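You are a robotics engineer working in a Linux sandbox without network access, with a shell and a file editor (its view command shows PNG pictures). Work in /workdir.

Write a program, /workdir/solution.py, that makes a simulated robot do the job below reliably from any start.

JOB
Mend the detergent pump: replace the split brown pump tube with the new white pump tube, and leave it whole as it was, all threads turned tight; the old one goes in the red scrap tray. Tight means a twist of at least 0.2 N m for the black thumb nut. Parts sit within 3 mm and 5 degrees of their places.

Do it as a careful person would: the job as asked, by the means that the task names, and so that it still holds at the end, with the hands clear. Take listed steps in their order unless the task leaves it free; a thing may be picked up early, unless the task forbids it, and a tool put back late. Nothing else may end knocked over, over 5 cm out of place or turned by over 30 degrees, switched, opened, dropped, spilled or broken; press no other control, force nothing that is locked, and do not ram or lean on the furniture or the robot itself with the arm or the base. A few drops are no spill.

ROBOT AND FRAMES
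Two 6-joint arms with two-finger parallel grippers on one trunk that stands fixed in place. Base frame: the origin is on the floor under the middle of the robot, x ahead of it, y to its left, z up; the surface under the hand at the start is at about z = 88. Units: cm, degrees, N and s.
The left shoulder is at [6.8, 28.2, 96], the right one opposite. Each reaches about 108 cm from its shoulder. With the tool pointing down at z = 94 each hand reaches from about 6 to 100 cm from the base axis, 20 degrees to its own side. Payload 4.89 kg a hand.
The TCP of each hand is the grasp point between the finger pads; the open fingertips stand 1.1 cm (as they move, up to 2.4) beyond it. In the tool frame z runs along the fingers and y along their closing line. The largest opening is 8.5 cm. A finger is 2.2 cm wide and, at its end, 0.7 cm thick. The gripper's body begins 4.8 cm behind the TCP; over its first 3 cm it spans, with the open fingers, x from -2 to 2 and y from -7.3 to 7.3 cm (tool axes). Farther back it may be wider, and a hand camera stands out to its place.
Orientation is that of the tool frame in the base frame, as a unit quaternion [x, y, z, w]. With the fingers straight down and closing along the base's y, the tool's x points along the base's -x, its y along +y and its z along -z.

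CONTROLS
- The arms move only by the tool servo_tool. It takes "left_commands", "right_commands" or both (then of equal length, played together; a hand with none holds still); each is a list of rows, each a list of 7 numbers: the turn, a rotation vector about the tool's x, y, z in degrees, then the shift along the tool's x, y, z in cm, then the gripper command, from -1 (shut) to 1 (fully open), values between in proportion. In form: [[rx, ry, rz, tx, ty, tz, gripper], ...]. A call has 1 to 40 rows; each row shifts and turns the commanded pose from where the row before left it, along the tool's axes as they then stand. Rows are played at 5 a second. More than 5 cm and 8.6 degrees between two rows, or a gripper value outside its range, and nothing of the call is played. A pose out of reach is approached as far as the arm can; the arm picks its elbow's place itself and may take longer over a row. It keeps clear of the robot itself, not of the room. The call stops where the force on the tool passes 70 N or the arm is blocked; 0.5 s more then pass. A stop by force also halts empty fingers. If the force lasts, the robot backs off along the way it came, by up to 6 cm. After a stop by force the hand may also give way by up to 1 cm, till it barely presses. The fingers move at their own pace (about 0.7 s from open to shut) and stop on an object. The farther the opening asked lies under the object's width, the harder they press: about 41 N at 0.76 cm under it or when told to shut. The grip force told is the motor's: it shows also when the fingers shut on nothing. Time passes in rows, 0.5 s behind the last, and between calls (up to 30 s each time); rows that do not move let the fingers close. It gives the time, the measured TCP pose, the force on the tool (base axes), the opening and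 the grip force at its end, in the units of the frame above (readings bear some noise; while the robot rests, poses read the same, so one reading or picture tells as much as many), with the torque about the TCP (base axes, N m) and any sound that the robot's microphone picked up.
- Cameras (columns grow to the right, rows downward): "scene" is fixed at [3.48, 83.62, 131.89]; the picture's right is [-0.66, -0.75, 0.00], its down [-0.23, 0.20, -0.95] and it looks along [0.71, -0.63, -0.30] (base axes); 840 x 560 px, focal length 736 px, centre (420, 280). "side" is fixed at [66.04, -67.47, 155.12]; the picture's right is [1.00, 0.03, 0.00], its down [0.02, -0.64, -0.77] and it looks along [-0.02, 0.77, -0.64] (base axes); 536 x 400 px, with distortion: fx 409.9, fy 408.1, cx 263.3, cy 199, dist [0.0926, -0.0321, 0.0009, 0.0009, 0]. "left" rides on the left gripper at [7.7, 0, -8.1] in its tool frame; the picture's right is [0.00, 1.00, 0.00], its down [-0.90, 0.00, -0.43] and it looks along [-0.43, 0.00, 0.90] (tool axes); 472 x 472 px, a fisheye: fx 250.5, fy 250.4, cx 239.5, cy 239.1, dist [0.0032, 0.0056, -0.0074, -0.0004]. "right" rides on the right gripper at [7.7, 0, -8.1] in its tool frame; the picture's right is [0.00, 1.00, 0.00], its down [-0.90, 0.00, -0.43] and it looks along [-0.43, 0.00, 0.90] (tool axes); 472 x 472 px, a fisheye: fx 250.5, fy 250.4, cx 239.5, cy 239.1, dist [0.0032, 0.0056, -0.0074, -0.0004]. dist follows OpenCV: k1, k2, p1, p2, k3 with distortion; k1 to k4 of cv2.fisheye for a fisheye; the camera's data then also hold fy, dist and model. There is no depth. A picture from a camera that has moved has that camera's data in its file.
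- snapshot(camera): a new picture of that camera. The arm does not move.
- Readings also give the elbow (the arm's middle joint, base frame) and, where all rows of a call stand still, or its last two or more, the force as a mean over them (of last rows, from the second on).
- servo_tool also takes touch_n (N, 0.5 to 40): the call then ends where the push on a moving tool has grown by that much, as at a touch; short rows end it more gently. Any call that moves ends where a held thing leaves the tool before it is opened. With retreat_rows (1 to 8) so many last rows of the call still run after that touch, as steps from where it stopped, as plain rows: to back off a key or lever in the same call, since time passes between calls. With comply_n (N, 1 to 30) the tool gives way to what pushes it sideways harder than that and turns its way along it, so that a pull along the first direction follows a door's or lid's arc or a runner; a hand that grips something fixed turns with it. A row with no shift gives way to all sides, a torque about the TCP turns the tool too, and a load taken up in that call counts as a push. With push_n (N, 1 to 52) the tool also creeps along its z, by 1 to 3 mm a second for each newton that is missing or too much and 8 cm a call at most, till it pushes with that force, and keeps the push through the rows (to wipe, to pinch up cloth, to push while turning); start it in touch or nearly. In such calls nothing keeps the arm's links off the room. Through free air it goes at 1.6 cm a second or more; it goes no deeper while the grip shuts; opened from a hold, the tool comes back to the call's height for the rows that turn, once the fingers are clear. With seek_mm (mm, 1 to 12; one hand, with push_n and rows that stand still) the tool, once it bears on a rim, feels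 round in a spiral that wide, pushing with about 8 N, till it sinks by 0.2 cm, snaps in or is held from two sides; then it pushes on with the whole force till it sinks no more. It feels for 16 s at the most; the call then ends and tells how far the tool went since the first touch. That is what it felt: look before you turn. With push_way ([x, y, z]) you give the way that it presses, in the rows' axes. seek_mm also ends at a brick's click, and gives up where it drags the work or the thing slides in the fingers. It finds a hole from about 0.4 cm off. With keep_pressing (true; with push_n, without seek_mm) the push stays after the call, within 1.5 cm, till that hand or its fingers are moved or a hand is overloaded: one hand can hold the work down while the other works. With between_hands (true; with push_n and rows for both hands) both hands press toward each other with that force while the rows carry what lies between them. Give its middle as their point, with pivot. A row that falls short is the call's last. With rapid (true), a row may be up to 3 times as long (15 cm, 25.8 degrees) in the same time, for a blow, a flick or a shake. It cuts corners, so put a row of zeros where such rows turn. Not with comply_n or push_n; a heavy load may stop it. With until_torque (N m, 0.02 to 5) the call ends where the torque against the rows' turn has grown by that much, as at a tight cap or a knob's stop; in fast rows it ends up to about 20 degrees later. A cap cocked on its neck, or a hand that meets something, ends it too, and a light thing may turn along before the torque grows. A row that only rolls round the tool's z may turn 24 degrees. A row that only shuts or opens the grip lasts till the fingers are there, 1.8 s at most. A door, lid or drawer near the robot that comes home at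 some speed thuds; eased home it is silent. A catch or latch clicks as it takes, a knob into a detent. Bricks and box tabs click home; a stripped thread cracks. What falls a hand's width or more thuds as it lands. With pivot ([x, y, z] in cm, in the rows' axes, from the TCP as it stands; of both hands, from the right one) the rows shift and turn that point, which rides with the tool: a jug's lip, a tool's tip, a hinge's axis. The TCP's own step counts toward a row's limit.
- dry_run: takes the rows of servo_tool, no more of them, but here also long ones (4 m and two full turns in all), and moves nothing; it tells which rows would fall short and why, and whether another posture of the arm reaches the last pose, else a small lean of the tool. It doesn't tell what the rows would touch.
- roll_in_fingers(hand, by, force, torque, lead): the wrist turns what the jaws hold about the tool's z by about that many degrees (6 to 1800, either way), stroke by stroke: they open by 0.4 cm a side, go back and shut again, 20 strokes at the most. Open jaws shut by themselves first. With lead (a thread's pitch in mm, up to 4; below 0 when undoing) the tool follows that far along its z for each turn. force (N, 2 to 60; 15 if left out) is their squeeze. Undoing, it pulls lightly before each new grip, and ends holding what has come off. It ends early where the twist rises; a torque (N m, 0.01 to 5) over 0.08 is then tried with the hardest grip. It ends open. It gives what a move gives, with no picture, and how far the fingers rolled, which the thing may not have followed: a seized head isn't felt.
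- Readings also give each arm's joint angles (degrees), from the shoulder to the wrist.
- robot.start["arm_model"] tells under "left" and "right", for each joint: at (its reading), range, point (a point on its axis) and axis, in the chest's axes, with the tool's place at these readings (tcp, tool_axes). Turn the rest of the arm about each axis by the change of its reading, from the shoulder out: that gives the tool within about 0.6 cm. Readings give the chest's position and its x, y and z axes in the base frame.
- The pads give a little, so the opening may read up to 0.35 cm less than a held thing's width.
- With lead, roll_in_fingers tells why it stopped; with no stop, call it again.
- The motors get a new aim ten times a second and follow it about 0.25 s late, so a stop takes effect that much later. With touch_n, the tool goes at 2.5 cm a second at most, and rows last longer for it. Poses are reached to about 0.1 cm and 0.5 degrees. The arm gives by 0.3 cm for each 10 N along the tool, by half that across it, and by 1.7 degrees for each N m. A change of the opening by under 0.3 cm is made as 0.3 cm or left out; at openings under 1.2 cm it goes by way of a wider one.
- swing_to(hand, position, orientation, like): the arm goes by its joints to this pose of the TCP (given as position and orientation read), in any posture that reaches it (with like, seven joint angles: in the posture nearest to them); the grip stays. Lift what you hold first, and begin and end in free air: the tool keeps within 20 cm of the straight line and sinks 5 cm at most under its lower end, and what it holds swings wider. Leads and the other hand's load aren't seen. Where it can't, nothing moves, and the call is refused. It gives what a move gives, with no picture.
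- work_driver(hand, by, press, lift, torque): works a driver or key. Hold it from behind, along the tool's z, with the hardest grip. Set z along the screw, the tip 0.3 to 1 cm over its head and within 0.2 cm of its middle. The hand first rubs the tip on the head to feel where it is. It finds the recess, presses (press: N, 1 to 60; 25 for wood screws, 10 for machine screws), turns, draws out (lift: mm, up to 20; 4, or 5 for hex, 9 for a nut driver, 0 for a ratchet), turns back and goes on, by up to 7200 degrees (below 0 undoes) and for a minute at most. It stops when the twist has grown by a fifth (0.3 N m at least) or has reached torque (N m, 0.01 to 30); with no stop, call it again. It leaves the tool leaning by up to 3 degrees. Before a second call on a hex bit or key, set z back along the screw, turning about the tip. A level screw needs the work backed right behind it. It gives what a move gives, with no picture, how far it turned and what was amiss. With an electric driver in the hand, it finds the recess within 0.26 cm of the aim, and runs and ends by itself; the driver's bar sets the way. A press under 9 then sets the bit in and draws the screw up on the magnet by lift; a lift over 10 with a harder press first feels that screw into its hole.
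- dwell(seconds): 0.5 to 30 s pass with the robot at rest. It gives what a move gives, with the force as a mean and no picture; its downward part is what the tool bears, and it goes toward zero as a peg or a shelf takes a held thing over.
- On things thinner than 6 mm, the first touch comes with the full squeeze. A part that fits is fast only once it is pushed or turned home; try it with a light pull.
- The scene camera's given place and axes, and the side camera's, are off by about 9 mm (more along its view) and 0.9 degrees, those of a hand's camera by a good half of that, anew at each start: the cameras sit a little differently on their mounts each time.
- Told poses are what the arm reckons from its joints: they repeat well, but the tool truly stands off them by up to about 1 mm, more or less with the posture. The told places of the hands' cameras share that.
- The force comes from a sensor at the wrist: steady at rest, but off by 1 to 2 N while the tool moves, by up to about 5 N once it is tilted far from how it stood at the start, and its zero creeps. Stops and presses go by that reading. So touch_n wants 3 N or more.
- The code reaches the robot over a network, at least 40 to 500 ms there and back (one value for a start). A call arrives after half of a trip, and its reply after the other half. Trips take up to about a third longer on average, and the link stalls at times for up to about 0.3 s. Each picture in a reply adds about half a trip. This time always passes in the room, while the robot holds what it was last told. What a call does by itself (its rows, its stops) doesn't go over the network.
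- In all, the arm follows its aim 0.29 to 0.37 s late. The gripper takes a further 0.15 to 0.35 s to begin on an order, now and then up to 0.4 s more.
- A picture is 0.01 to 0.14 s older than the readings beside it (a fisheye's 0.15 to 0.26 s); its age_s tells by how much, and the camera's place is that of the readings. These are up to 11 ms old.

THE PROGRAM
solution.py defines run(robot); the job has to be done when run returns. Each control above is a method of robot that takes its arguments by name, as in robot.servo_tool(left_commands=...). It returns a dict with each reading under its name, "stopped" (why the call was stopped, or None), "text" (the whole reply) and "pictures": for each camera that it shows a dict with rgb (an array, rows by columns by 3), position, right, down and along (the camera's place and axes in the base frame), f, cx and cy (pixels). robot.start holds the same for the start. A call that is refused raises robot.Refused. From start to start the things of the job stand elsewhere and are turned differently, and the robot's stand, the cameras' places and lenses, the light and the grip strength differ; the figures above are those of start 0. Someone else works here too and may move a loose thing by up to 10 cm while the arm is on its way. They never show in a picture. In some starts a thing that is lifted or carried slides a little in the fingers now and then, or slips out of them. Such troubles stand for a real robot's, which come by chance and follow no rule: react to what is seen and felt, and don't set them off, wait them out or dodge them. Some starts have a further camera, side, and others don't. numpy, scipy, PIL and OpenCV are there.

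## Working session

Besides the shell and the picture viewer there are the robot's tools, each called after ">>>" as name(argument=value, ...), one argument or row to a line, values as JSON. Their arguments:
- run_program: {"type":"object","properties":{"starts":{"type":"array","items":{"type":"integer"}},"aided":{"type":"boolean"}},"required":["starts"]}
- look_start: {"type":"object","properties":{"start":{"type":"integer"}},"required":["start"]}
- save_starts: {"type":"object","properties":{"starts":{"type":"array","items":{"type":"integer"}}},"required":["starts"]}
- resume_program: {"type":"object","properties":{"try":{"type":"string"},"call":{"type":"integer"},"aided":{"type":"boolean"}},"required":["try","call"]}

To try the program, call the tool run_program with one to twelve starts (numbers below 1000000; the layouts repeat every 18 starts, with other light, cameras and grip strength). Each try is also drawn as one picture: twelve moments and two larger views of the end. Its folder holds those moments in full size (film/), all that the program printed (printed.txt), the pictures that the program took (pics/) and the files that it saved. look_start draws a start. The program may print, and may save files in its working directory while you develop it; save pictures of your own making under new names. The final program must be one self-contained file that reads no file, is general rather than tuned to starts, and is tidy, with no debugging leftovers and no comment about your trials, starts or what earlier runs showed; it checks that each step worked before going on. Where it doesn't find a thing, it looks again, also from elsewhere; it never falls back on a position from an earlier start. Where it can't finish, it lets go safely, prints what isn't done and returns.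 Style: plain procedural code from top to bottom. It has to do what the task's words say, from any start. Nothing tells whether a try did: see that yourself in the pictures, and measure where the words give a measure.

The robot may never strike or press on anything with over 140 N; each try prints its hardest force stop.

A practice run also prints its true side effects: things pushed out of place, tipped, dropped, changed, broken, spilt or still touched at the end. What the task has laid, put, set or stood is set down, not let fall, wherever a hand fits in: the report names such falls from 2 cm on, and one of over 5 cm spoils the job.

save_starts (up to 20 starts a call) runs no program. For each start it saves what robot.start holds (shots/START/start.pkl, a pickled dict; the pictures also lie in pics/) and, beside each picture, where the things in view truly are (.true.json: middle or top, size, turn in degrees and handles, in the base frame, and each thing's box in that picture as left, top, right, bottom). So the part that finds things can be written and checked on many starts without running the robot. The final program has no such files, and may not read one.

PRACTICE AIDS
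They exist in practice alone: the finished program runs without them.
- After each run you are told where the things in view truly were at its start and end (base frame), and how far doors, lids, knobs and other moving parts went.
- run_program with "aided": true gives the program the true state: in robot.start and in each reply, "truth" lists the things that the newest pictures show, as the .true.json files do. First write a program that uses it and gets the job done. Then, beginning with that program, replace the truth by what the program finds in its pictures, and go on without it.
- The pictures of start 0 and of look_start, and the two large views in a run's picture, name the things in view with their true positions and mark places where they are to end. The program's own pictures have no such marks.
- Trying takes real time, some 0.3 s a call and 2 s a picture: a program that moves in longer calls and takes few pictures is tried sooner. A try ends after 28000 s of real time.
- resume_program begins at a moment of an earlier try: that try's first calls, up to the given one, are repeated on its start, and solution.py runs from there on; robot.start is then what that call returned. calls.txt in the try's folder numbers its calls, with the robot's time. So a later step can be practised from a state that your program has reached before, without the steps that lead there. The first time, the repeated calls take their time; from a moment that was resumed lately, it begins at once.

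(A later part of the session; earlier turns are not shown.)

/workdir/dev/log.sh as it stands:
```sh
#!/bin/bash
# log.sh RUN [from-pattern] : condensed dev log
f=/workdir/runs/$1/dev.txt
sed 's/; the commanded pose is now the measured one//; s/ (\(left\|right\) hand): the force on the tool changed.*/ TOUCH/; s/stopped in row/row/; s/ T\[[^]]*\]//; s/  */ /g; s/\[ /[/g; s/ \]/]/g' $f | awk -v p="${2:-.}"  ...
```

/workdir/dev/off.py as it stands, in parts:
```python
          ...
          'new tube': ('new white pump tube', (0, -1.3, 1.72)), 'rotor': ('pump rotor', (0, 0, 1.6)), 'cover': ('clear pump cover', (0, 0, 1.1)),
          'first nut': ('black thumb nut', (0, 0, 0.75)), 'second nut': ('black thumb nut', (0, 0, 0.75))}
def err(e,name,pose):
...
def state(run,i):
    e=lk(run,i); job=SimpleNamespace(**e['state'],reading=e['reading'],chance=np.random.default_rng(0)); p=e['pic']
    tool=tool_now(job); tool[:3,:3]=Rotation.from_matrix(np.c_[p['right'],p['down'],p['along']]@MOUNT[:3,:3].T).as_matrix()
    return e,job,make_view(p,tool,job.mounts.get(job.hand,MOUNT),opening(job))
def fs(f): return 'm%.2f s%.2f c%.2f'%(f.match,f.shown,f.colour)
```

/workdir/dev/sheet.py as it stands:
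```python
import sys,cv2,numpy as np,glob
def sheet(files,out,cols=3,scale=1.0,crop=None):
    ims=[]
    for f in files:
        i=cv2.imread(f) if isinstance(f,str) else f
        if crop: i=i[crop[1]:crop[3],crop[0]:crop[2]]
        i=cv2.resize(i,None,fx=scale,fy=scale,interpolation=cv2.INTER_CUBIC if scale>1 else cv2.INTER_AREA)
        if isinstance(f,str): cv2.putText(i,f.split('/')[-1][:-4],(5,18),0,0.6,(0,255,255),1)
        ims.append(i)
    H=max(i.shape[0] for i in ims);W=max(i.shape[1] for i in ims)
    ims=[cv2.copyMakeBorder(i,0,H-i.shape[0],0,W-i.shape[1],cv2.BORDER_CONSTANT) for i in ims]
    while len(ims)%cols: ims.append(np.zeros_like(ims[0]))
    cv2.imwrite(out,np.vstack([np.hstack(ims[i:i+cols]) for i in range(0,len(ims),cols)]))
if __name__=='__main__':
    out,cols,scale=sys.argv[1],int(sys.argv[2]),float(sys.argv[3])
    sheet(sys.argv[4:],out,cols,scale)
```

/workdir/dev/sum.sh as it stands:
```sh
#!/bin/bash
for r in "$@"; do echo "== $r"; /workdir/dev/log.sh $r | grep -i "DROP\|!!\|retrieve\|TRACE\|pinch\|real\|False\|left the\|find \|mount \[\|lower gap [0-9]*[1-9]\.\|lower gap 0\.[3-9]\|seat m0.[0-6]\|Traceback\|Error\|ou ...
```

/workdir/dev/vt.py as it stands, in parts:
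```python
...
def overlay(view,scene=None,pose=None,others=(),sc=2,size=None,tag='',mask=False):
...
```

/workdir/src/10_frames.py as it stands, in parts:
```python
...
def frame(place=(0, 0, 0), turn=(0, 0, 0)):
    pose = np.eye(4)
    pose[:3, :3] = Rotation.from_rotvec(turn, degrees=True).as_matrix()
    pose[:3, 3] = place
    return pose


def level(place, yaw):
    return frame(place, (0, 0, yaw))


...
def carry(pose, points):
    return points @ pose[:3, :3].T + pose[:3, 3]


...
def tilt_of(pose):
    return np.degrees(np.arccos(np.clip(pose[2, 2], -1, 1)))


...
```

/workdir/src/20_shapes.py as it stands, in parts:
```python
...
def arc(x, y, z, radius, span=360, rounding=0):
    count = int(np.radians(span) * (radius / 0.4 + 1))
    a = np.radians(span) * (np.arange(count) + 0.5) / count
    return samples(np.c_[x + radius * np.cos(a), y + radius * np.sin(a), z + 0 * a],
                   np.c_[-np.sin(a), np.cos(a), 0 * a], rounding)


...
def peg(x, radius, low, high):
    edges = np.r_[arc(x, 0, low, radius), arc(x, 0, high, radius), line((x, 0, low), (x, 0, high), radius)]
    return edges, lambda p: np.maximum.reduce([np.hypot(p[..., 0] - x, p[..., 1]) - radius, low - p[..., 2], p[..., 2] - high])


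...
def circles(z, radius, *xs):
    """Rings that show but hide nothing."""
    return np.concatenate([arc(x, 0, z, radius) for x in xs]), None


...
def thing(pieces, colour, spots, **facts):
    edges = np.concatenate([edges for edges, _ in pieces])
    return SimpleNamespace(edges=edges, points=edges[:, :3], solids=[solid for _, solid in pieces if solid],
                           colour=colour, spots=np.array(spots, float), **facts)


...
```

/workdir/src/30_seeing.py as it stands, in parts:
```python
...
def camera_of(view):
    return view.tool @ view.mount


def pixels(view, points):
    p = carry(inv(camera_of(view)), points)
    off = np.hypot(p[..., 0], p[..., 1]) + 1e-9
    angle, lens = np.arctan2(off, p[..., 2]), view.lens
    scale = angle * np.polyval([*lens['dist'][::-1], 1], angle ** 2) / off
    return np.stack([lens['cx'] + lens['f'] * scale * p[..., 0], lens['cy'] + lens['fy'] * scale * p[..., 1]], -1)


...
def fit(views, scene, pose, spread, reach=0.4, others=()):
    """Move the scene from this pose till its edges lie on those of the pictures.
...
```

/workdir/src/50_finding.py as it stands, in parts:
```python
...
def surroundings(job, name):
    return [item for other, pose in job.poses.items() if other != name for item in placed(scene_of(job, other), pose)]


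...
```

```bash
cd /workdir; dev/sum.sh 026_start11 026_start15 026_start16
```

```text
== 026_start11
 mount [-0.45 0.22 0.38] [-0.32 0.2 -0.15] rms 0.031
DROP first nut at [7.92 -5.38 10.78]
 #73 t194 servo {} p[58.8, 7.47, 101.49] F[0.3, -0.1, -0.2] op4.00 heard: thud
 !! park Lost() tool [58.8 7.47 101.49] op 4.0
#74 t194 retrieve first nut
 TRACE first nut NONE | 2nd m0.48 c0.87 [58.7 7.4 87.6] t1 1.8s
 TRACE first nut NONE | 2nd m0.54 c1.00 [57.9 7.3 88.5] t19 2.2s
 TRACE first nut NONE | 2nd m0.47 c0.94 [58.4 6.6 88.5] t23 2.0s
 TRACE first nut NONE | 2nd m0.09 c0.46 [64.8 14.6 93.6] t38 1.8s
 TRACE first nut NONE | 2nd m0.55 c0.67 [72.3 11.7 95.6] t2 1.9s
 TRACE first nut NONE | 2nd m0.17 c0.95 [37.2 -4.4 94.8] t96 2.1s
 TRACE first nut NONE | 2nd m0.45 c1.00 [57.5 8. 90.] t68 2.1s
 TRACE first nut NONE | 2nd m0.47 c1.00 [71.8 3.7 90.1] t119 2.3s
 TRACE first nut NONE | 2nd m0.50 c0.70 [72.3 11.6 95.6] t3 1.5s
 TRACE first nut NONE | 2nd m0.44 c1.00 [37.1 17.6 89.9] t111 2.4s
 TRACE first nut NONE | 2nd m0.45 c0.53 [69.1 -23.6 89.7] t115 2.9s
 TRACE first nut NONE | 2nd m0.36 c0.67 [65.4 20.1 90.7] t126 5.4s
 TRACE first nut NONE | 2nd m0.12 c0.82 [93.7 2.3 98.] t33 4.6s
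 !! retrieve Trouble("the first nut can't be found") tool [82.81 7.43 104.5] op 8.47
 !! mend Trouble("the first nut can't be found") tool [82.81 7.43 104.5] op 8.47
real 747 s, 195 calls
== 026_start15
 mount [0.43 -0.4 0.33] [0.16 -0.11 0.07] rms 0.022
DROP first nut at [4.72 -0.83 10.8]
 !! park Lost() tool [72.41 11.03 101.44] op 4.16
#74 t213 retrieve first nut
 TRACE first nut [69.59 11.73 95.21] y171 m0.81 s1.00 c0.98 ERR [-0.02 0.03 -0.44] yaw 0.0 tilt 0.9/180 | 2nd m0.65 c0.99 [69.6 11.8 97.1] t178 2.0s
 pinch [69.55 11.74 97.97] lean 1 w118 width 2.6 wide 4.2 left 0
DROP first nut at [3.06 -3.24 10.01]
 !! retrieve Lost() tool [69.55 11.75 101.6] op 4.16
#95 t266 retrieve first nut
 TRACE first nut [69.61 11.73 95.22] y-56 m0.78 s1.00 c0.92 ERR [-0. -0.07 -0.43] yaw 0.0 tilt 0.9/180 | 2nd m0.64 c0.90 [69.6 11.7 97.1] t178 2.1s
 pinch [69.71 11.79 98.01] lean 1 w35 width 2.6 wide 4.2 left 0
 -> retrieve False
#118 t330 retrieve first nut
 TRACE first nut [48.89 39.96 89.47] y178 m0.80 s1.00 c0.86 ERR [-0.02 -0.02 0.02] yaw 0.0 tilt 178.3/180 | 2nd m0.63 c0.86 [48.9 40. 87.6] t2 2.1s
 pinch [48.32 40.76 90.6] lean 40 w-71 width 2.6 wide 4.2 left 68
 !! retrieve Lost() tool [48.31 40.74 90.57] op 4.16
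#135 t382 retrieve first nut
 TRACE first nut [49.78 32.04 89.5] y52 m0.74 s1.00 c0.97 ERR [0.05 -0.07 0.05] yaw 0.0 tilt 177.0/180 | 2nd m0.57 c0.97 [49.7 32. 87.6] t1 2.4s
 TRACE first nut [49.76 32.02 89.49] y-28 m0.75 s1.00 c1.00 ERR [0.05 -0.06 0.04] yaw 0.0 tilt 178.1/180 | 2nd m0.71 c0.99 [49.7 32. 87.6] t1 2.3s
 pinch [50.53 32.38 90.61] lean 40 w-157 width 2.6 wide 4.2 left 70
 -> retrieve False
#168 t488 retrieve first nut
 TRACE first nut NONE | 2nd m0.52 c0.83 [45.9 38.9 88.2] t20 5.8s
 TRACE first nut NONE | 2nd m0.61 c0.82 [47. 39.3 88.4] t37 3.4s
 TRACE first nut NONE | 2nd m0.36 c0.80 [46.2 38.2 89.9] t152 2.0s
 TRACE first nut NONE | 2nd m0.29 c1.00 [41.4 41.6 90.1] t141 2.0s
 TRACE first nut NONE | 2nd m0.31 c0.57 [68.7 37.3 89.4] t73 2.2s
 TRACE first nut NONE | 2nd m0.38 c1.00 [39.6 37.9 89.9] t90 3.8s
 TRACE first nut NONE | 2nd m0.37 c0.93 [42.4 50. 90.1] t118 2.2s
 TRACE first nut NONE | 2nd m0.51 c0.99 [69.7 20.6 95.6] t2 2.3s
 TRACE first nut NONE | 2nd m0.29 c0.00 [70.8 46.9 89.3] t58 2.4s
 TRACE first nut NONE | 2nd m0.25 c1.00 [12. 43.7 90.3] t116 4.1s
 TRACE first nut NONE | 2nd m0.23 c0.92 [43. 6. 89.8] t118 5.6s
 TRACE first nut NONE | 2nd m0.16 c1.00 [44.1 73.2 92.7] t83 5.4s
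 TRACE first nut NONE | 2nd m0.28 c1.00 [75.5 29.1 89.3] t80 3.9s
 !! retrieve Trouble("the first nut can't be found") tool [71.69 39.6 104.52] op 8.51
 !! mend Trouble("the first nut can't be found") tool [71.69 39.6 104.52] op 8.51
real 1056 s, 290 calls
== 026_start16
 mount [0.64 0.16 -0.7] [-0.41 0.22 -0.35] rms 0.038
DROP first nut at [6.89 -6.28 10.75]
 !! park Lost() tool [69.97 8.95 101.47] op 4.0
#74 t196 retrieve first nut
 TRACE first nut [59.66 11.28 89.56] y98 m0.75 s1.00 c0.98 ERR [0.05 0.01 0.11] yaw 0.0 tilt 177.4/180 | 2nd m0.61 c0.97 [59.6 11.3 87.6] t1 1.5s
 TRACE first nut [59.66 11.34 89.46] y-24 m0.75 s1.00 c0.58 ERR [0.04 -0. 0.01] yaw 0.0 tilt 176.1/180 | 2nd m0.74 c0.59 [59.6 11.3 87.7] t1 2.2s
 pinch [59.32 10.8 90.51] lean 40 w75 width 2.6 wide 4.2 left 66
 -> retrieve False
#106 t285 retrieve first nut
 TRACE first nut [44.09 39.72 88.] y171 m0.95 s1.00 c0.00 ERR [-0.02 0.04 0.05] yaw 0.0 tilt 1.5/0 | 2nd m0.56 c0.00 [44.1 40.2 90.] t154 2.2s
DROP second nut at [-2.4 -7.15 10.73]
 !! park Lost() tool [74.14 17.3 101.39] op 4.0
#179 t448 retrieve second nut
 TRACE second nut NONE | 2nd m0.57 c0.55 [74. 18.1 93.5] t14 4.6s
 TRACE second nut NONE | 2nd m0.63 c0.37 [58.5 12.5 88.] t0 6.0s
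 TRACE second nut NONE | 2nd m0.42 c0.66 [72.2 5.8 89.3] t71 1.7s
 TRACE second nut [74.3 17.36 93.79] y-113 m0.85 s1.00 c0.73 ERR [-0.03 -0.04 0.03] yaw 0.0 tilt 43.8/43 | 2nd m0.58 c0.69 [73.9 18.1 93.7] t14 2.2s
 TRACE second nut NONE | 2nd m0.59 c0.86 [74.1 18.1 93.4] t7 1.7s
 TRACE second nut NONE | 2nd m0.38 c0.60 [95.4 8. 93.6] t46 2.3s
 TRACE second nut NONE | 2nd m0.65 c0.33 [58.5 12.6 87.9] t5 2.4s
 TRACE second nut NONE | 2nd m0.37 c0.33 [70.5 20.5 89.1] t54 2.3s
 TRACE second nut NONE | 2nd m0.40 c0.82 [84. 9.9 88.7] t102 1.8s
 TRACE second nut NONE | 2nd m0.41 c1.00 [79.8 18.8 89.5] t96 2.5s
 TRACE second nut NONE | 2nd m0.62 c0.69 [58.5 12.4 88.] t2 5.1s
 TRACE second nut NONE | 2nd m0.48 c1.00 [77.5 2.5 88.9] t65 5.4s
 TRACE second nut NONE | 2nd m0.38 c0.01 [73.1 33.1 90.2] t75 4.1s
 TRACE second nut NONE | 2nd m0.42 c0.77 [96.4 10.5 89.1] t57 4.9s
 !! retrieve Trouble("the second nut can't be found") tool [87.64 20.11 104.52] op 8.49
 !! mend Trouble("the second nut can't be found") tool [87.64 20.11 104.52] op 8.49
real 1073 s, 309 calls
```

```bash
cd /workdir; dev/sum.sh 026_start17
```

```text
== 026_start17
 mount [0.3 -0.33 0.8] [0. -0.46 0.05] rms 0.024
DROP old tube at [-6.06 0.93 10.83]
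 !! park Lost() tool [58.96 0.65 102.7] op 2.73
#186 t440 retrieve old tube
 TRACE old tube [63.88 4.32 93.77] y-78 m0.91 s0.99 c1.00 ERR [-0.05 0.02 0.04] yaw 4.1 tilt 42.4/42 | 2nd m0.52 c0.89 [63.6 5. 94.6] t138 104.0s
 pinch [57.65 4.51 96.28] lean 9 w-50 width 1.2 wide 2.8 left 0
DROP old tube at [-7.33 1.76 14.19]
 !! retrieve Lost() tool [57.28 5.45 104.83] op 2.73
#207 t513 retrieve old tube
 TRACE old tube [66.97 10.19 89.93] y67 m0.90 s0.98 c0.87 ERR [-0.01 0.04 -0.08] yaw -1.5 tilt 164.5/164 | 2nd m0.78 c0.82 [66.7 10.3 88.8] t15 79.7s
 pinch [65.97 13.85 90.64] lean 38 w-9 width 1.1 wide 2.3 left 57
 -> retrieve False
#230 t602 retrieve old tube
 TRACE old tube [42.78 32.51 89.97] y-64 m0.90 s1.00 c0.91 ERR [-0.07 0.04 -0.04] yaw 0.7 tilt 164.4/164 | 2nd m0.74 c0.89 [43.1 32.6 88.9] t15 113.7s
 pinch [43.83 36.32 91.04] lean 40 w-167 width 1.1 wide 2.7 left 54
 -> retrieve False
#255 t700 retrieve old tube
 TRACE old tube [40.26 42.74 88.04] y146 m0.90 s1.00 c0.90 ERR [-0.03 0.02 0.06] yaw 0.4 tilt 0.3/0 | 2nd m0.47 c0.82 [40.3 42.7 89.2] t179 77.9s
 mount [0.11 -0.08 -1.14] [0.22 -0.15 -0.77] rms 0.053
#328 t883 retrieve new tube
 TRACE new tube [70.64 32.85 88.72] y-21 m0.94 s1.00 c1.00 ERR [0.02 0. 0.07] yaw 0.1 tilt 6.7/7 | 2nd m0.55 c1.00 [70.7 32.8 89.8] t173 68.9s
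DROP new tube at [-6.25 4.48 10.86]
 !! mount Lost() tool [61.87 2.55 102.67] op 2.73
#351 t962 retrieve new tube
 TRACE new tube [65.35 5.13 93.15] y-47 m0.81 s1.00 c1.00 ERR [0.01 0.02 0.04] yaw -18.9 tilt 61.0/61 | 2nd m0.27 c0.97 [64.6 4.6 93.6] t61 69.6s
 pinch [60.47 5.27 97.85] lean 21 w-36 width 1.2 wide 2.8 left 0
 -> retrieve False
#374 t1049 retrieve new tube
 TRACE new tube [41.3 44.96 88.02] y17 m0.87 s1.00 c1.00 ERR [0. 0.02 0.04] yaw 0.4 tilt 0.5/0 | 2nd m0.47 c1.00 [41.3 45. 89.1] t179 72.5s
 !! pick Lost() tool [42.99 39.68 91.77] op 2.79
#393 t1119 retrieve new tube
 TRACE new tube [37.74 49.1 88.06] y16 m0.87 s1.00 c1.00 ERR [-0.01 0.05 0.08] yaw -0.3 tilt 0.3/0 | 2nd m0.49 c0.97 [37.7 49.1 89.2] t179 94.4s
 lower gap 2.23
DROP first nut at [2.85 -3.16 10.74]
 !! mount Lost() tool [63.36 -5.73 101.44] op 4.0
#487 t1341 retrieve first nut
 TRACE first nut [63.39 -5.71 95.62] y133 m0.96 s1.00 c0.60 ERR [-0.01 -0.01 0.07] yaw 0.0 tilt 0.2/0 | 2nd m0.54 c0.59 [63.4 -5.7 97.6] t179 2.0s
 pinch [63.24 -5.76 98.08] lean 4 w50 width 2.6 wide 4.2 left 0
 -> retrieve False
#510 t1405 retrieve first nut
 TRACE first nut [44.11 40.09 87.98] y-56 m0.92 s1.00 c0.33 ERR [-0.08 0.01 0.03] yaw 0.0 tilt 1.6/0 | 2nd m0.57 c0.36 [44.2 39.5 88.4] t43 3.8s
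DROP second nut at [-5.16 0.06 10.84]
 !! mount Lost() tool [62.92 2.86 101.46] op 4.0
#591 t1633 retrieve second nut
 TRACE second nut [62.81 2.86 96.2] y152 m0.81 s1.00 c0.67 ERR [0.01 -0.03 0.05] yaw 0.0 tilt 0.9/0 | 2nd m0.52 c0.89 [67.2 -6.5 95.6] t1 2.2s
 lower gap 0.76
 -> mount False
 lower gap 0.77
 -> mount False
 lower gap 0.77
 -> mount False
 lower gap 0.78
 -> mount False
 lower gap 0.76
 -> mount False
 lower gap 0.77
 -> mount False
 lower gap 0.77
 -> mount False
 lower gap 0.75
 -> mount False
 lower gap 0.76
 -> mount False
 lower gap 0.75
 -> mount False
 lower gap 0.75
 -> mount False
 lower gap 0.76
 -> mount False
 lower gap 0.76
 -> mount False
 lower gap 0.74
 -> mount False
 lower gap 0.76
 -> mount False
 !! mend Trouble("the second nut doesn't get to its place") tool [62.96 3.37 101.44] op 2.48
real 3825 s, 804 calls
```

```bash
cd /workdir; dev/log.sh 026_start17 "DROP second nut" 210 | head -70
```

```text
DROP second nut at [-5.16 0.06 10.84]
 !! mount Lost() tool [62.92 2.86 101.46] op 4.0
#591 t1633 retrieve second nut
 look 83 at [62.91 2.8 104.56] w-120
 look 84 at [62.97 2.86 104.54] w-0
 look 85 at [62.98 2.85 104.54] w120
 see pump [64.99 -1.82 88.01] y-65 m0.77 s0.94 c0.88 ERR [-0. 0.05 0.01] yaw 0.1 tilt 0.1/0 | 2nd m0.47 c0.67 [66. -3.] 5.8s
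 TR 83 second_nut 62.91 2.86
 TRACE second nut [62.81 2.86 96.2] y152 m0.81 s1.00 c0.67 ERR [0.01 -0.03 0.05] yaw 0.0 tilt 0.9/0 | 2nd m0.52 c0.89 [67.2 -6.5 95.6] t1 2.2s
 -> retrieve True
#601 t1654 pick second nut
 look 86 at [62.82 2.89 101.1] w0
 see pump [64.99 -1.83 88.01] y-65 m0.77 s0.86 c0.92 ERR [-0.01 0.04 0.01] yaw 0.0 tilt 0.0/0 | 2nd m0.36 c0.86 [61. -3.] 6.0s
 taken op 2.64
#608 t1682 unscrew second nut
#614 t1695 mount second nut
 look 87 at [62.78 2.85 101.43] w-0 HOLD [-0. 0. 0.] [0. 0. -0.] m0.34 ERR [-0.62 0.25 -0.07] yaw 0.0 tilt 0.0/0
 see pump [67.72 2.36 88.01] y-12 m0.82 s0.57 c0.75 ERR [-0.04 0.01 0.01] yaw -0.1 tilt 0.1/0 | 2nd m0.25 c1.00 [71. 0.] 2.3s
 #620 t1709 servo {'touch_n': 3.5} p[62.66, 3.45, 99.63] F[0.3, -0.9, 1.9] op2.51 row 7 TOUCH
 lower gap 0.76
 #624 t1726 servo {'push_n': 7, 'seek_mm': 5} p[63.4, 3.08, 98.24] F[-0.1, -1.4, 2.6] op2.51 the left tool went since the first touch: [0.72, -0.34, -1.39]; row 10 (left hand): it sank and bears again, or is he
 -> mount False
#626 t1729 mount second nut
 look 88 at [62.66 3.43 101.46] w-0 HOLD [-0. 0. 0.] [0. 0. -0.] m0.34 ERR [-0.63 0.23 -0.04] yaw 0.0 tilt 0.4/0
 see pump [67.72 2.34 88.02] y-12 m0.83 s0.61 c0.75 ERR [0.06 -0.01 0.02] yaw -0.2 tilt 0.1/0 | 2nd m0.22 c0.89 [68. -2.] 2.1s
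 #632 t1739 servo {'touch_n': 3.5} p[62.67, 3.43, 99.64] F[0.1, -1.8, 1.3] op2.51 row 7 TOUCH
 lower gap 0.77
 #636 t1757 servo {'push_n': 7, 'seek_mm': 5} p[63.42, 3.22, 98.23] F[0.5, -1.4, 0.7] op2.51 the left tool went since the first touch: [0.72, -0.17, -1.38]; row 10 (left hand): it sank and bears again, or is he
 -> mount False
#638 t1760 mount second nut
 look 89 at [62.67 3.46 101.43] w-0 HOLD [-0. 0. 0.] [0. 0. -0.] m0.37 ERR [-0.63 0.36 -0.07] yaw 0.0 tilt 0.1/0
 see pump [67.66 2.36 88.] y-13 m0.82 s0.62 c0.86 ERR [-0.01 0.01 0.] yaw 0.4 tilt 0.1/0 | 2nd m0.22 c0.89 [68. -2.] 2.2s
 #644 t1770 servo {'touch_n': 3.5} p[62.61, 3.5, 99.63] F[0.5, -1.6, 0.9] op2.51 row 7 TOUCH
 lower gap 0.77
 #648 t1789 servo {'push_n': 7, 'seek_mm': 5} p[63.36, 3.29, 98.25] F[0.3, -1.7, 0.7] op2.51 the left tool went since the first touch: [0.72, -0.18, -1.38]; row 10 (left hand): it sank and bears again, or is he
 -> mount False
#650 t1792 mount second nut
 look 90 at [62.64 3.46 101.46] w-0 HOLD [-0. 0. 0.] [0. 0. -0.] m0.34 ERR [-0.66 0.26 -0.04] yaw 0.0 tilt 0.1/0
 see pump [67.62 2.31 88.01] y-13 m0.81 s0.61 c0.86 ERR [0.03 -0.03 0.01] yaw 0.0 tilt 0.1/0 | 2nd m0.22 c0.89 [68. -2.] 2.1s
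 #656 t1802 servo {'touch_n': 3.5} p[62.63, 3.52, 99.64] F[-0.1, -1.7, 1.2] op2.51 row 6 TOUCH
 lower gap 0.78
 #660 t1821 servo {'push_n': 7, 'seek_mm': 5} p[63.36, 3.27, 98.24] F[0.1, -1.2, 1.2] op2.51 the left tool went since the first touch: [0.75, -0.23, -1.38]; row 10 (left hand): it sank and bears again, or is he
 -> mount False
#662 t1824 mount second nut
 look 91 at [62.57 3.47 101.45] w-0 HOLD [-0. 0. 0.] [0. 0. -0.] m0.34 ERR [-0.62 0.27 -0.05] yaw 0.0 tilt 0.2/0
 see pump [67.56 2.3 88.] y-13 m0.83 s0.62 c0.86 ERR [0.05 -0.04 0.] yaw -0.4 tilt 0.1/0 | 2nd m0.21 c0.89 [68. -2.] 1.9s
 #668 t1833 servo {'touch_n': 3.5} p[62.53, 3.53, 99.61] F[-0.4, -1.1, 1.4] op2.51 row 6 TOUCH
 lower gap 0.76
 #672 t1852 servo {'push_n': 7, 'seek_mm': 5} p[63.32, 3.33, 98.23] F[-0.1, -1.5, 0.5] op2.51 the left tool went since the first touch: [0.76, -0.19, -1.38]; row 10 (left hand): it sank and bears again, or is h
 -> mount False
#674 t1855 mount second nut
 look 92 at [62.54 3.5 101.43] w-0 HOLD [-0. 0. 0.] [0. 0. -0.] m0.31 ERR [-0.65 0.3 -0.07] yaw 0.0 tilt 0.2/0
 see pump [67.55 2.3 88.] y-13 m0.83 s0.62 c0.86 ERR [0.05 -0.04 0.] yaw -0.4 tilt 0.1/0 | 2nd m0.23 c0.89 [67. -2.] 1.8s
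 #680 t1865 servo {'touch_n': 3.5} p[62.52, 3.54, 99.62] F[0.2, -1.9, 1.3] op2.51 row 7 TOUCH
 lower gap 0.77
 #684 t1884 servo {'push_n': 7, 'seek_mm': 5} p[63.23, 3.26, 98.23] F[-0.2, -2.1, 0.8] op2.51 the left tool went since the first touch: [0.69, -0.28, -1.38]; row 10 (left hand): it sank and bears again, or is h
 -> mount False
#686 t1886 mount second nut
 look 93 at [62.49 3.48 101.38] w-0 HOLD [-0. 0. 0.] [0. 0. -0.] m0.37 ERR [-0.6 0.28 -0.02] yaw 0.0 tilt 0.3/0
 see pump [67.49 2.29 88.] y-14 m0.81 s0.62 c0.86 ERR [-0.03 0.05 -0.] yaw 0.1 tilt 0.1/0 | 2nd m0.21 c0.89 [68. -2.] 1.7s
 #692 t1896 servo {'touch_n': 3.5} p[62.5, 3.52, 99.62] F[-0.1, -1.6, 1.5] op2.51 row 8 TOUCH
 lower gap 0.77
 #696 t1915 servo {'push_n': 7, 'seek_mm': 5} p[63.27, 3.26, 98.23] F[-0.1, -1.5, 1.9] op2.51 the left tool went since the first touch: [0.76, -0.23, -1.38]; row 10 (left hand): it sank and bears again, or is h
 -> mount False
#698 t1918 mount second nut
 look 94 at [62.44 3.59 101.45] w-0 HOLD [-0. 0. 0.] [0. 0. -0.] m0.29 ERR [-0.66 0.3 -0.05] yaw 0.0 tilt 0.2/1
 see pump [67.47 2.27 88.02] y-14 m0.82 s0.62 c0.86 ERR [0.04 0.03 0.02] yaw -0.1 tilt 0.1/0 | 2nd m0.33 c0.86 [67. -2.] 1.7s
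 #704 t1927 servo {'touch_n': 3.5} p[62.48, 3.57, 99.62] F[0.2, -1.8, 1.3] op2.51 row 7 TOUCH
 lower gap 0.75
 #708 t1944 servo {'push_n': 7, 'seek_mm': 5} p[63.1, 3.37, 98.22] F[0.0, -1.8, 2.4] op2.48 the left tool went since the first touch: [0.61, -0.17, -1.38]; row 10 (left hand): it sank and bears again, or is hel
```

```bash
cd /workdir; grep -n " TR " runs/026_start11/dev.txt | head -3; grep -n " TR " runs/026_start15/dev.txt | head -8;  grep -n " TR " runs/026_start16/dev.txt | head -9; cat dev/lk.py
```

```text
49:      TR 12 first_nut 58.81 7.47
55:      TR 15 first_nut 46.81 7.47
61:      TR 18 first_nut 58.81 -4.53
48:      TR 12 first_nut 72.41 11.03
60:      TR 15 first_nut 69.6 11.73
74:      TR 18 first_nut 48.89 39.98
84:      TR 21 first_nut 48.89 39.96
90:      TR 24 first_nut 49.78 32.04
104:      TR 27 first_nut 47.71 39.61
110:      TR 30 first_nut 35.71 39.61
116:      TR 33 first_nut 47.71 27.61
48:      TR 12 first_nut 69.97 8.95
54:      TR 15 first_nut 59.66 11.28
68:      TR 18 first_nut 42.88 39.67
99:      TR 25 second_nut 74.14 17.3
105:      TR 28 second_nut 62.14 17.3
111:      TR 31 second_nut 74.14 5.3
117:      TR 34 second_nut 74.14 29.3
123:      TR 37 second_nut 74.3 17.36
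129:      TR 40 second_nut 86.14 17.3
import sys,pickle,cv2,numpy as np,glob
sys.path.insert(0,'/workdir/dev')
from sheet import sheet
def lk(run,i): return pickle.load(open(f'/workdir/runs/{run}/look{i:03d}.pkl','rb'))
if __name__=='__main__':
    cols,scale=int(sys.argv[1]),float(sys.argv[2]); ims=[]
    for a in sys.argv[3:]:
        name,idx=a.split(':')
        for i in [int(v) for v in idx.split(',')]:
            e=lk(name,i)
            im=cv2.resize(e['pic']['rgb'][:,:,::-1],None,fx=scale,fy=scale,interpolation=cv2.INTER_AREA if scale<1 else cv2.INTER_CUBIC)
            cv2.putText(im,f"{name[9:]}:{i} {e['tag']}",(5,18),0,0.6,(0,0,255),2); ims.append(im)
    sheet(ims,'/workdir/pics/a.png',cols,1.0)
```

```bash
cd /workdir; sed -n '606,616p' runs/026_start17/calls.txt | cut -c1-400; ls runs/026_start17 | head; grep -n "left the\|thud" runs/02[2-4]*/dev.txt | cut -c1-260
```

```text
606 1677.1 s servo_tool
607 1679.0 s servo_tool
608 1681.7 s servo_tool
609 1683.2 s servo_tool
610 1685.6 s servo_tool
611 1687.2 s servo_tool
612 1690.9 s servo_tool
613 1692.7 s servo_tool
614 1695.0 s servo_tool
615 1700.3 s servo_tool
616 1701.6 s dwell
calls.txt
dev.txt
film
film.png
look000.pkl
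look001.pkl
look002.pkl
look003.pkl
look004.pkl
look005.pkl
runs/023_start5/dev.txt:68:      #139 t302 servo {'touch_n': 6} p[41.94, 14.48, 98.71] F[-0.1, 0.4, 0.3] T[-0.05, -0.01, 0.01] op0.00 stopped in row 6 (left hand): the held thing left the tool; the commanded pose is now the measured one
runs/024_start3/dev.txt:83:      #148 t404 servo {'touch_n': 6} p[64.54, 12.94, 93.53] F[-0.3, -0.5, 0.7] T[0.08, -0.05, -0.01] op0.00 stopped in row 17 (left hand): the held thing left the tool; the commanded pose is now the measured one
runs/024_start8/dev.txt:41:      #71 t208 servo {} p[63.27, 26.62, 101.42] F[0.4, 0.0, 0.1] T[0.0, 0.06, 0.0] op0.00 stopped in row 19 (left hand): the held thing left the tool; the commanded pose is now the measured one
```

```bash
cd /workdir; python dev/lk.py 3 1.0 026_start11:12,13,14 026_start15:27,28,29 026_start16:37,38,39
```

```text
(no output)
```

View /workdir/pics/a.png

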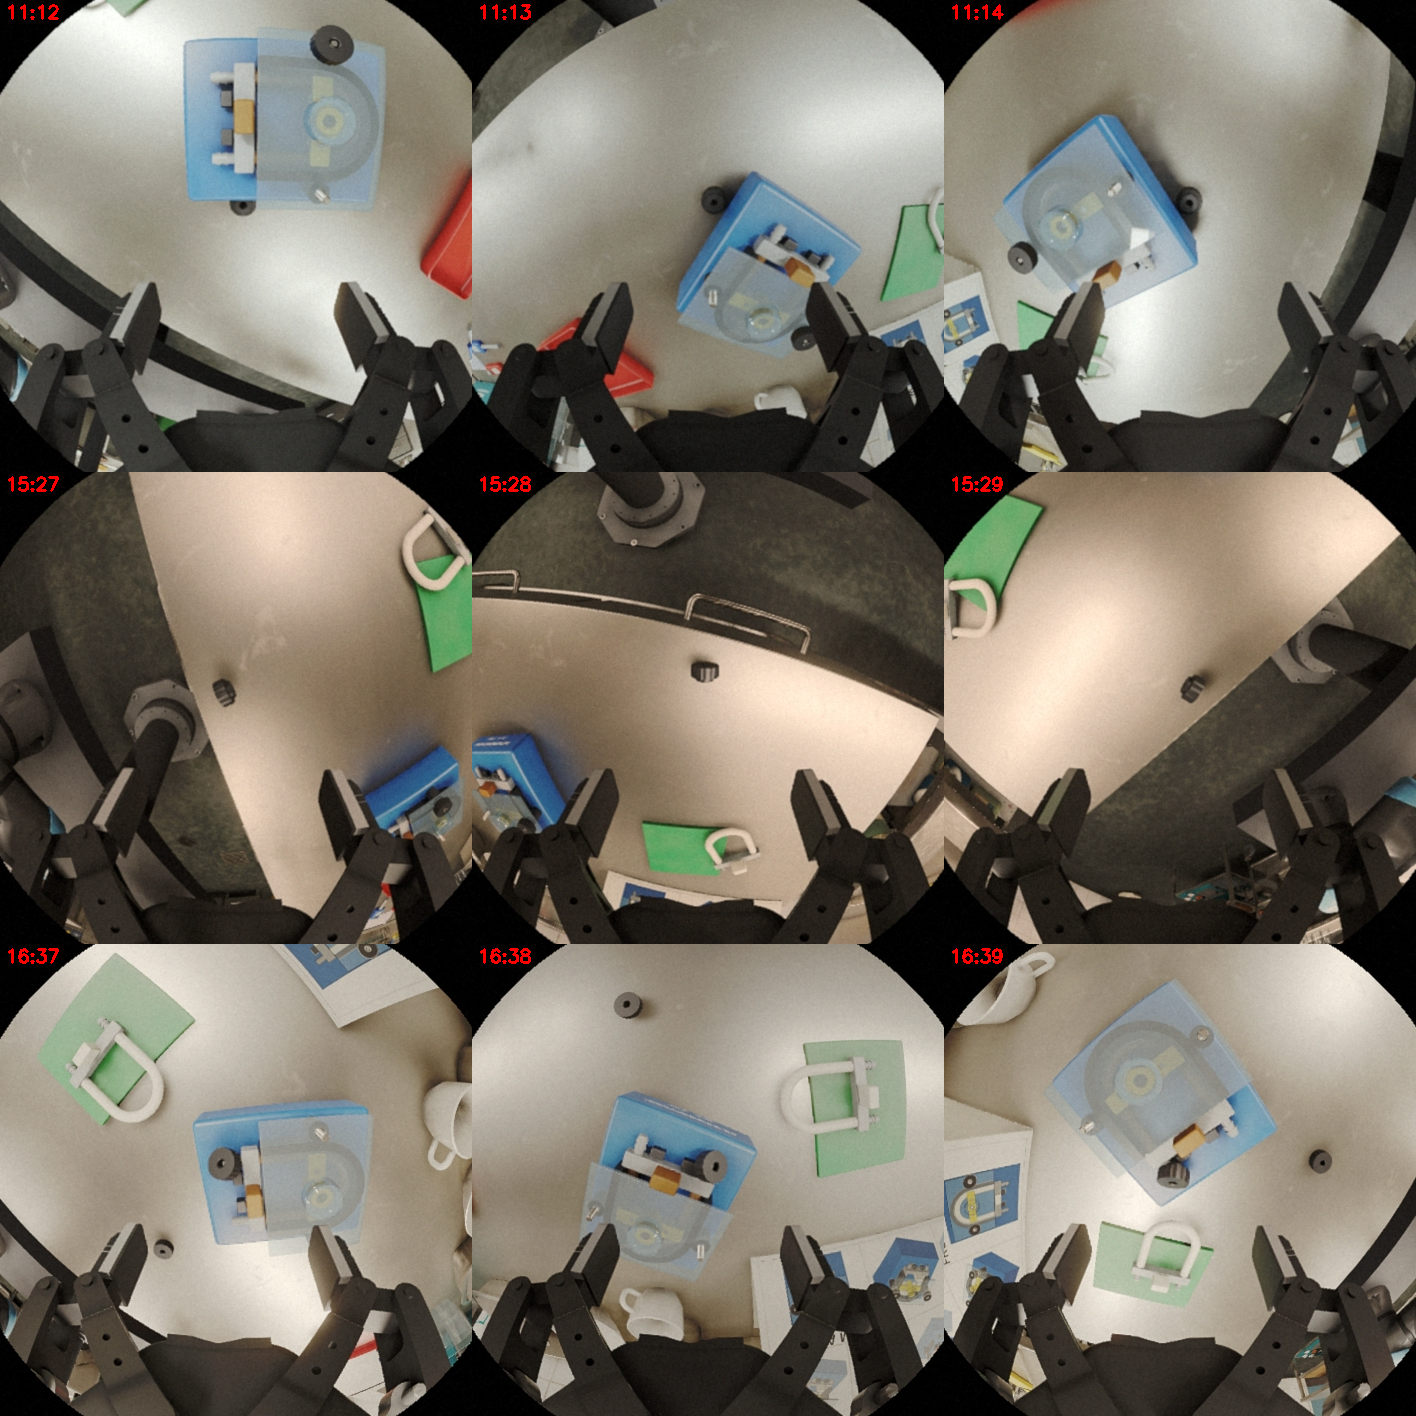

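```bash
cd /workdir; cat > dev/n1.py <<'E'
import sys; sys.path.insert(0,'/workdir/dev')
from off import *
def nuts(e): return [t for t in e['truth'] or [] if t['name']=='black thumb nut' and 'centre' in t]
def crop(view,c,size=230,gain=2.2):
    p=pixels(view,np.array([c],float))[0]; h=250*2.3/norm(camera_of(view)[:3,3]-c); s=size/2/h
    M=np.array([[s,0,size/2-s*p[0]],[0,s,size/2-s*p[1]]])
    im=cv2.warpAffine(view.lens['rgb'][:,:,::-1].copy(),M,(size,size),flags=cv2.INTER_CUBIC)
    return np.uint8(255*(im/255.)**0.6),M
if __name__=='__main__':
    ims=[]
    for run,i,c in (('026_start11',12,(58.7,7.4)),('026_start15',27,(46.6,39.1)),('026_start16',25,(74.2,17.9)),('026_start16',15,(59.6,11.3)),('026_start15',12,(69.6,11.7)),('026_start15',24,(49.7,32)),('026_start16',18,(44,39.7)),('026_start16',37,(74.2,17.9))):
        S=[state(run,k) for k in (i,i+1,i+2)]
        t=min([t for s in S for t in nuts(s[0])],key=lambda t:norm(np.array(t['centre'][:2])-c)); print(run,i,t)
        for e,job,v in S:
            im,_=crop(v,t['centre']); cv2.putText(im,'%s:%d t%s'%(run[9:],i,t['tilt']),(3,14),0,.5,(0,0,255),1); ims.append(im)
    sheet(ims,'/workdir/pics/a.png',6,1.0)
E
python dev/n1.py
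```

```text
026_start11 12 {'name': 'black thumb nut', 'centre': [58.7, 7.4, 88.7], 'size': [2.7, 2.7, 1.5], 'yaw': 63.0, 'tilt': 180, 'foot_top_z': [88.0, 89.5]}
026_start15 27 {'name': 'black thumb nut', 'centre': [46.6, 39.1, 89.2], 'size': [2.7, 2.7, 1.5], 'yaw': -77.0, 'tilt': 90, 'foot_top_z': [87.5, 91.0]}
026_start16 25 {'name': 'black thumb nut', 'centre': [74.2, 17.9, 94.3], 'size': [2.7, 2.7, 1.5], 'yaw': -107.0, 'tilt': 43, 'foot_top_z': [92.6, 96.1]}
026_start16 15 {'name': 'black thumb nut', 'centre': [59.6, 11.3, 88.7], 'size': [2.7, 2.7, 1.5], 'yaw': -5.0, 'tilt': 180, 'foot_top_z': [88.0, 89.5]}
026_start15 12 {'name': 'black thumb nut', 'centre': [69.6, 11.7, 96.4], 'size': [2.7, 2.7, 1.5], 'yaw': 144.0, 'tilt': 180, 'foot_top_z': [95.6, 97.1]}
026_start15 24 {'name': 'black thumb nut', 'centre': [49.7, 32.1, 88.7], 'size': [2.7, 2.7, 1.5], 'yaw': 105.0, 'tilt': 180, 'foot_top_z': [88.0, 89.5]}
026_start16 18 {'name': 'black thumb nut', 'centre': [44.1, 39.7, 88.7], 'size': [2.7, 2.7, 1.5], 'yaw': -99.0, 'tilt': 0, 'foot_top_z': [88.0, 89.5]}
026_start16 37 {'name': 'black thumb nut', 'centre': [74.2, 17.9, 94.3], 'size': [2.7, 2.7, 1.5], 'yaw': -107.0, 'tilt': 43, 'foot_top_z': [92.6, 96.1]}
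```

View /workdir/pics/a.png

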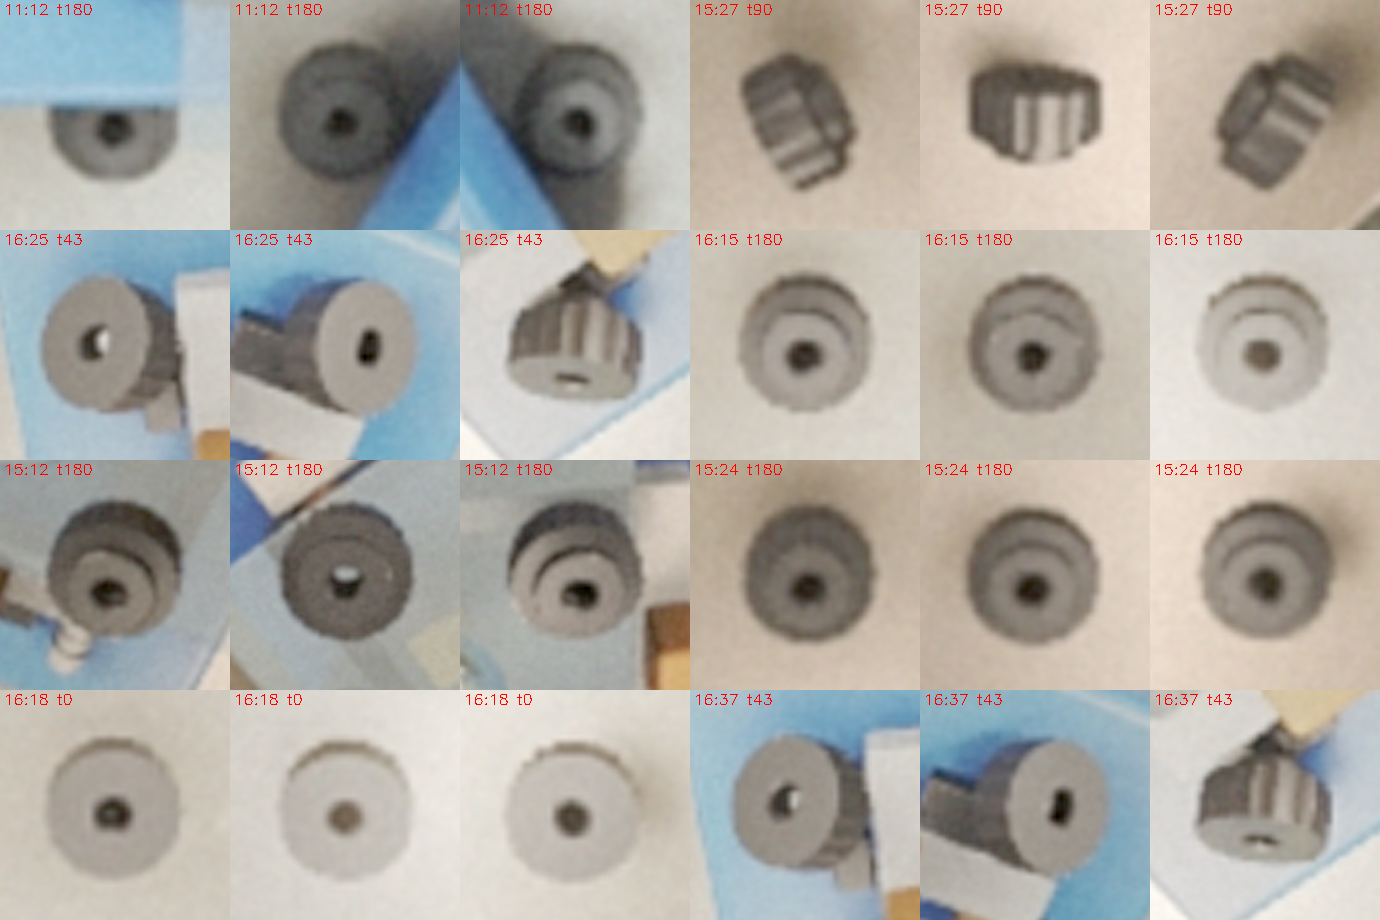

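```bash
cd /workdir; cat > dev/n2.py <<'E'
import sys; sys.path.insert(0,'/workdir/dev')
from n1 import *
def mk(R=1.31,zb=0.43,r=0.9,hole=0.34,top=1.5):
    return thing([peg(0,R,zb,top),peg(0,r,0,zb),circles(top,hole,0),circles(0,hole,0)],'black',arc(0,0,1.0,.85)[::2,:3])
C=[]
for run,i,c in (('026_start11',12,(58.7,7.4)),('026_start15',27,(46.6,39.1)),('026_start16',25,(74.2,17.9)),('026_start16',15,(59.6,11.3)),('026_start15',12,(69.6,11.7)),('026_start15',24,(49.7,32)),('026_start16',18,(44,39.7)),('026_start16',37,(74.2,17.9))):
    S=[state(run,k) for k in (i,i+1,i+2)]
    t=min([t for s in S for t in nuts(s[0])],key=lambda t:norm(np.array(t['centre'][:2])-c))
    views=[s[2] for s in S]; job=S[-1][1]; name='second nut' if (run,i) in (('026_start16',25),('026_start16',37)) else 'first nut'
    oth=surroundings(job,name)
    F=[fit(views,[(mk(),I)],level(t['centre'],y)@frame(turn=(t['tilt'],0,0))@frame((0,0,-.75)),(.2,.2,.2,8,8,8),0.3,oth) for y in (range(0,360,20) if 0<t['tilt']<180 else [0])]
    f=max(F,key=lambda f:f.match); print(run,i,fs(f),carry(f.pose,np.array([0,0,.75]))-t['centre'],tilt_of(f.pose),t['tilt'])
    C.append((views,f.pose,oth))
def ev(**k):
    th=mk(**k); return np.array([fit(v,[(th,I)],p,(.2,.2,.2,8,8,8),0.2,o).match for v,p,o in C])
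for key,vals in (('r',(.8,.85,.9,.95,1.0)),('zb',(.3,.35,.4,.45,.5)),('R',(1.25,1.28,1.31,1.34)),('hole',(.28,.31,.34,.37))):
    for v in vals: m=ev(**{key:v}); print(key,v,m,'%.3f'%m.mean())
ims=[]
for views,p,o in C:
    for v in views: ims.append(overlay(v,[(mk(),I)],p,o,sc=6,size=230))
sheet(ims,'/workdir/pics/a.png',6,1.0)
E
python dev/n2.py
```

```text
026_start11 12 m0.66 s0.84 c0.86 [-0.04 -0.03 -0.05] 179.28175801528835 180
026_start15 27 m0.68 s1.00 c0.90 [-0.02 -0.03  0.03] 89.26247254220056 90
026_start16 25 m0.85 s1.00 c0.56 [-0.   -0.03  0.04] 44.703370006938634 43
026_start16 15 m0.83 s1.00 c0.59 [ 0.03 -0.02  0.01] 179.61348549038792 180
026_start15 12 m0.84 s1.00 c0.99 [-0.03  0.03 -0.02] 179.36165787821867 180
026_start15 24 m0.81 s1.00 c1.00 [ 0.04 -0.05  0.01] 177.55901942106274 180
026_start16 18 m0.95 s1.00 c0.00 [-0.02  0.03  0.05] 1.495709185061207 0
026_start16 37 m0.87 s1.00 c0.79 [ 0.01 -0.01  0.03] 44.63582670593791 43
r 0.8 [0.71 0.62 0.85 0.91 0.82 0.88 0.95 0.88] 0.826
r 0.85 [0.7  0.63 0.84 0.88 0.82 0.85 0.95 0.87] 0.820
r 0.9 [0.66 0.67 0.84 0.83 0.84 0.82 0.95 0.87] 0.810
r 0.95 [0.6  0.63 0.84 0.77 0.82 0.74 0.95 0.83] 0.772
r 1.0 [0.59 0.6  0.81 0.81 0.75 0.7  0.95 0.83] 0.753
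zb 0.3 [0.66 0.57 0.84 0.84 0.81 0.81 0.95 0.88] 0.795
zb 0.35 [0.66 0.63 0.85 0.83 0.81 0.81 0.95 0.89] 0.806
zb 0.4 [0.67 0.66 0.84 0.83 0.81 0.81 0.95 0.86] 0.804
zb 0.45 [0.64 0.66 0.84 0.83 0.85 0.81 0.95 0.86] 0.806
zb 0.5 [0.65 0.64 0.83 0.84 0.84 0.82 0.95 0.83] 0.800
R 1.25 [0.68 0.66 0.76 0.82 0.77 0.8  0.93 0.81] 0.779
R 1.28 [0.66 0.67 0.84 0.83 0.81 0.82 0.97 0.85] 0.806
R 1.31 [0.66 0.67 0.84 0.83 0.84 0.82 0.95 0.87] 0.810
R 1.34 [0.67 0.67 0.85 0.85 0.82 0.83 0.94 0.85] 0.810
hole 0.28 [0.65 0.67 0.82 0.83 0.82 0.77 0.95 0.85] 0.793
hole 0.31 [0.65 0.67 0.84 0.83 0.85 0.81 0.95 0.87] 0.808
hole 0.34 [0.66 0.67 0.84 0.83 0.84 0.82 0.95 0.87] 0.810
hole 0.37 [0.64 0.67 0.84 0.83 0.82 0.8  0.95 0.86] 0.801
```

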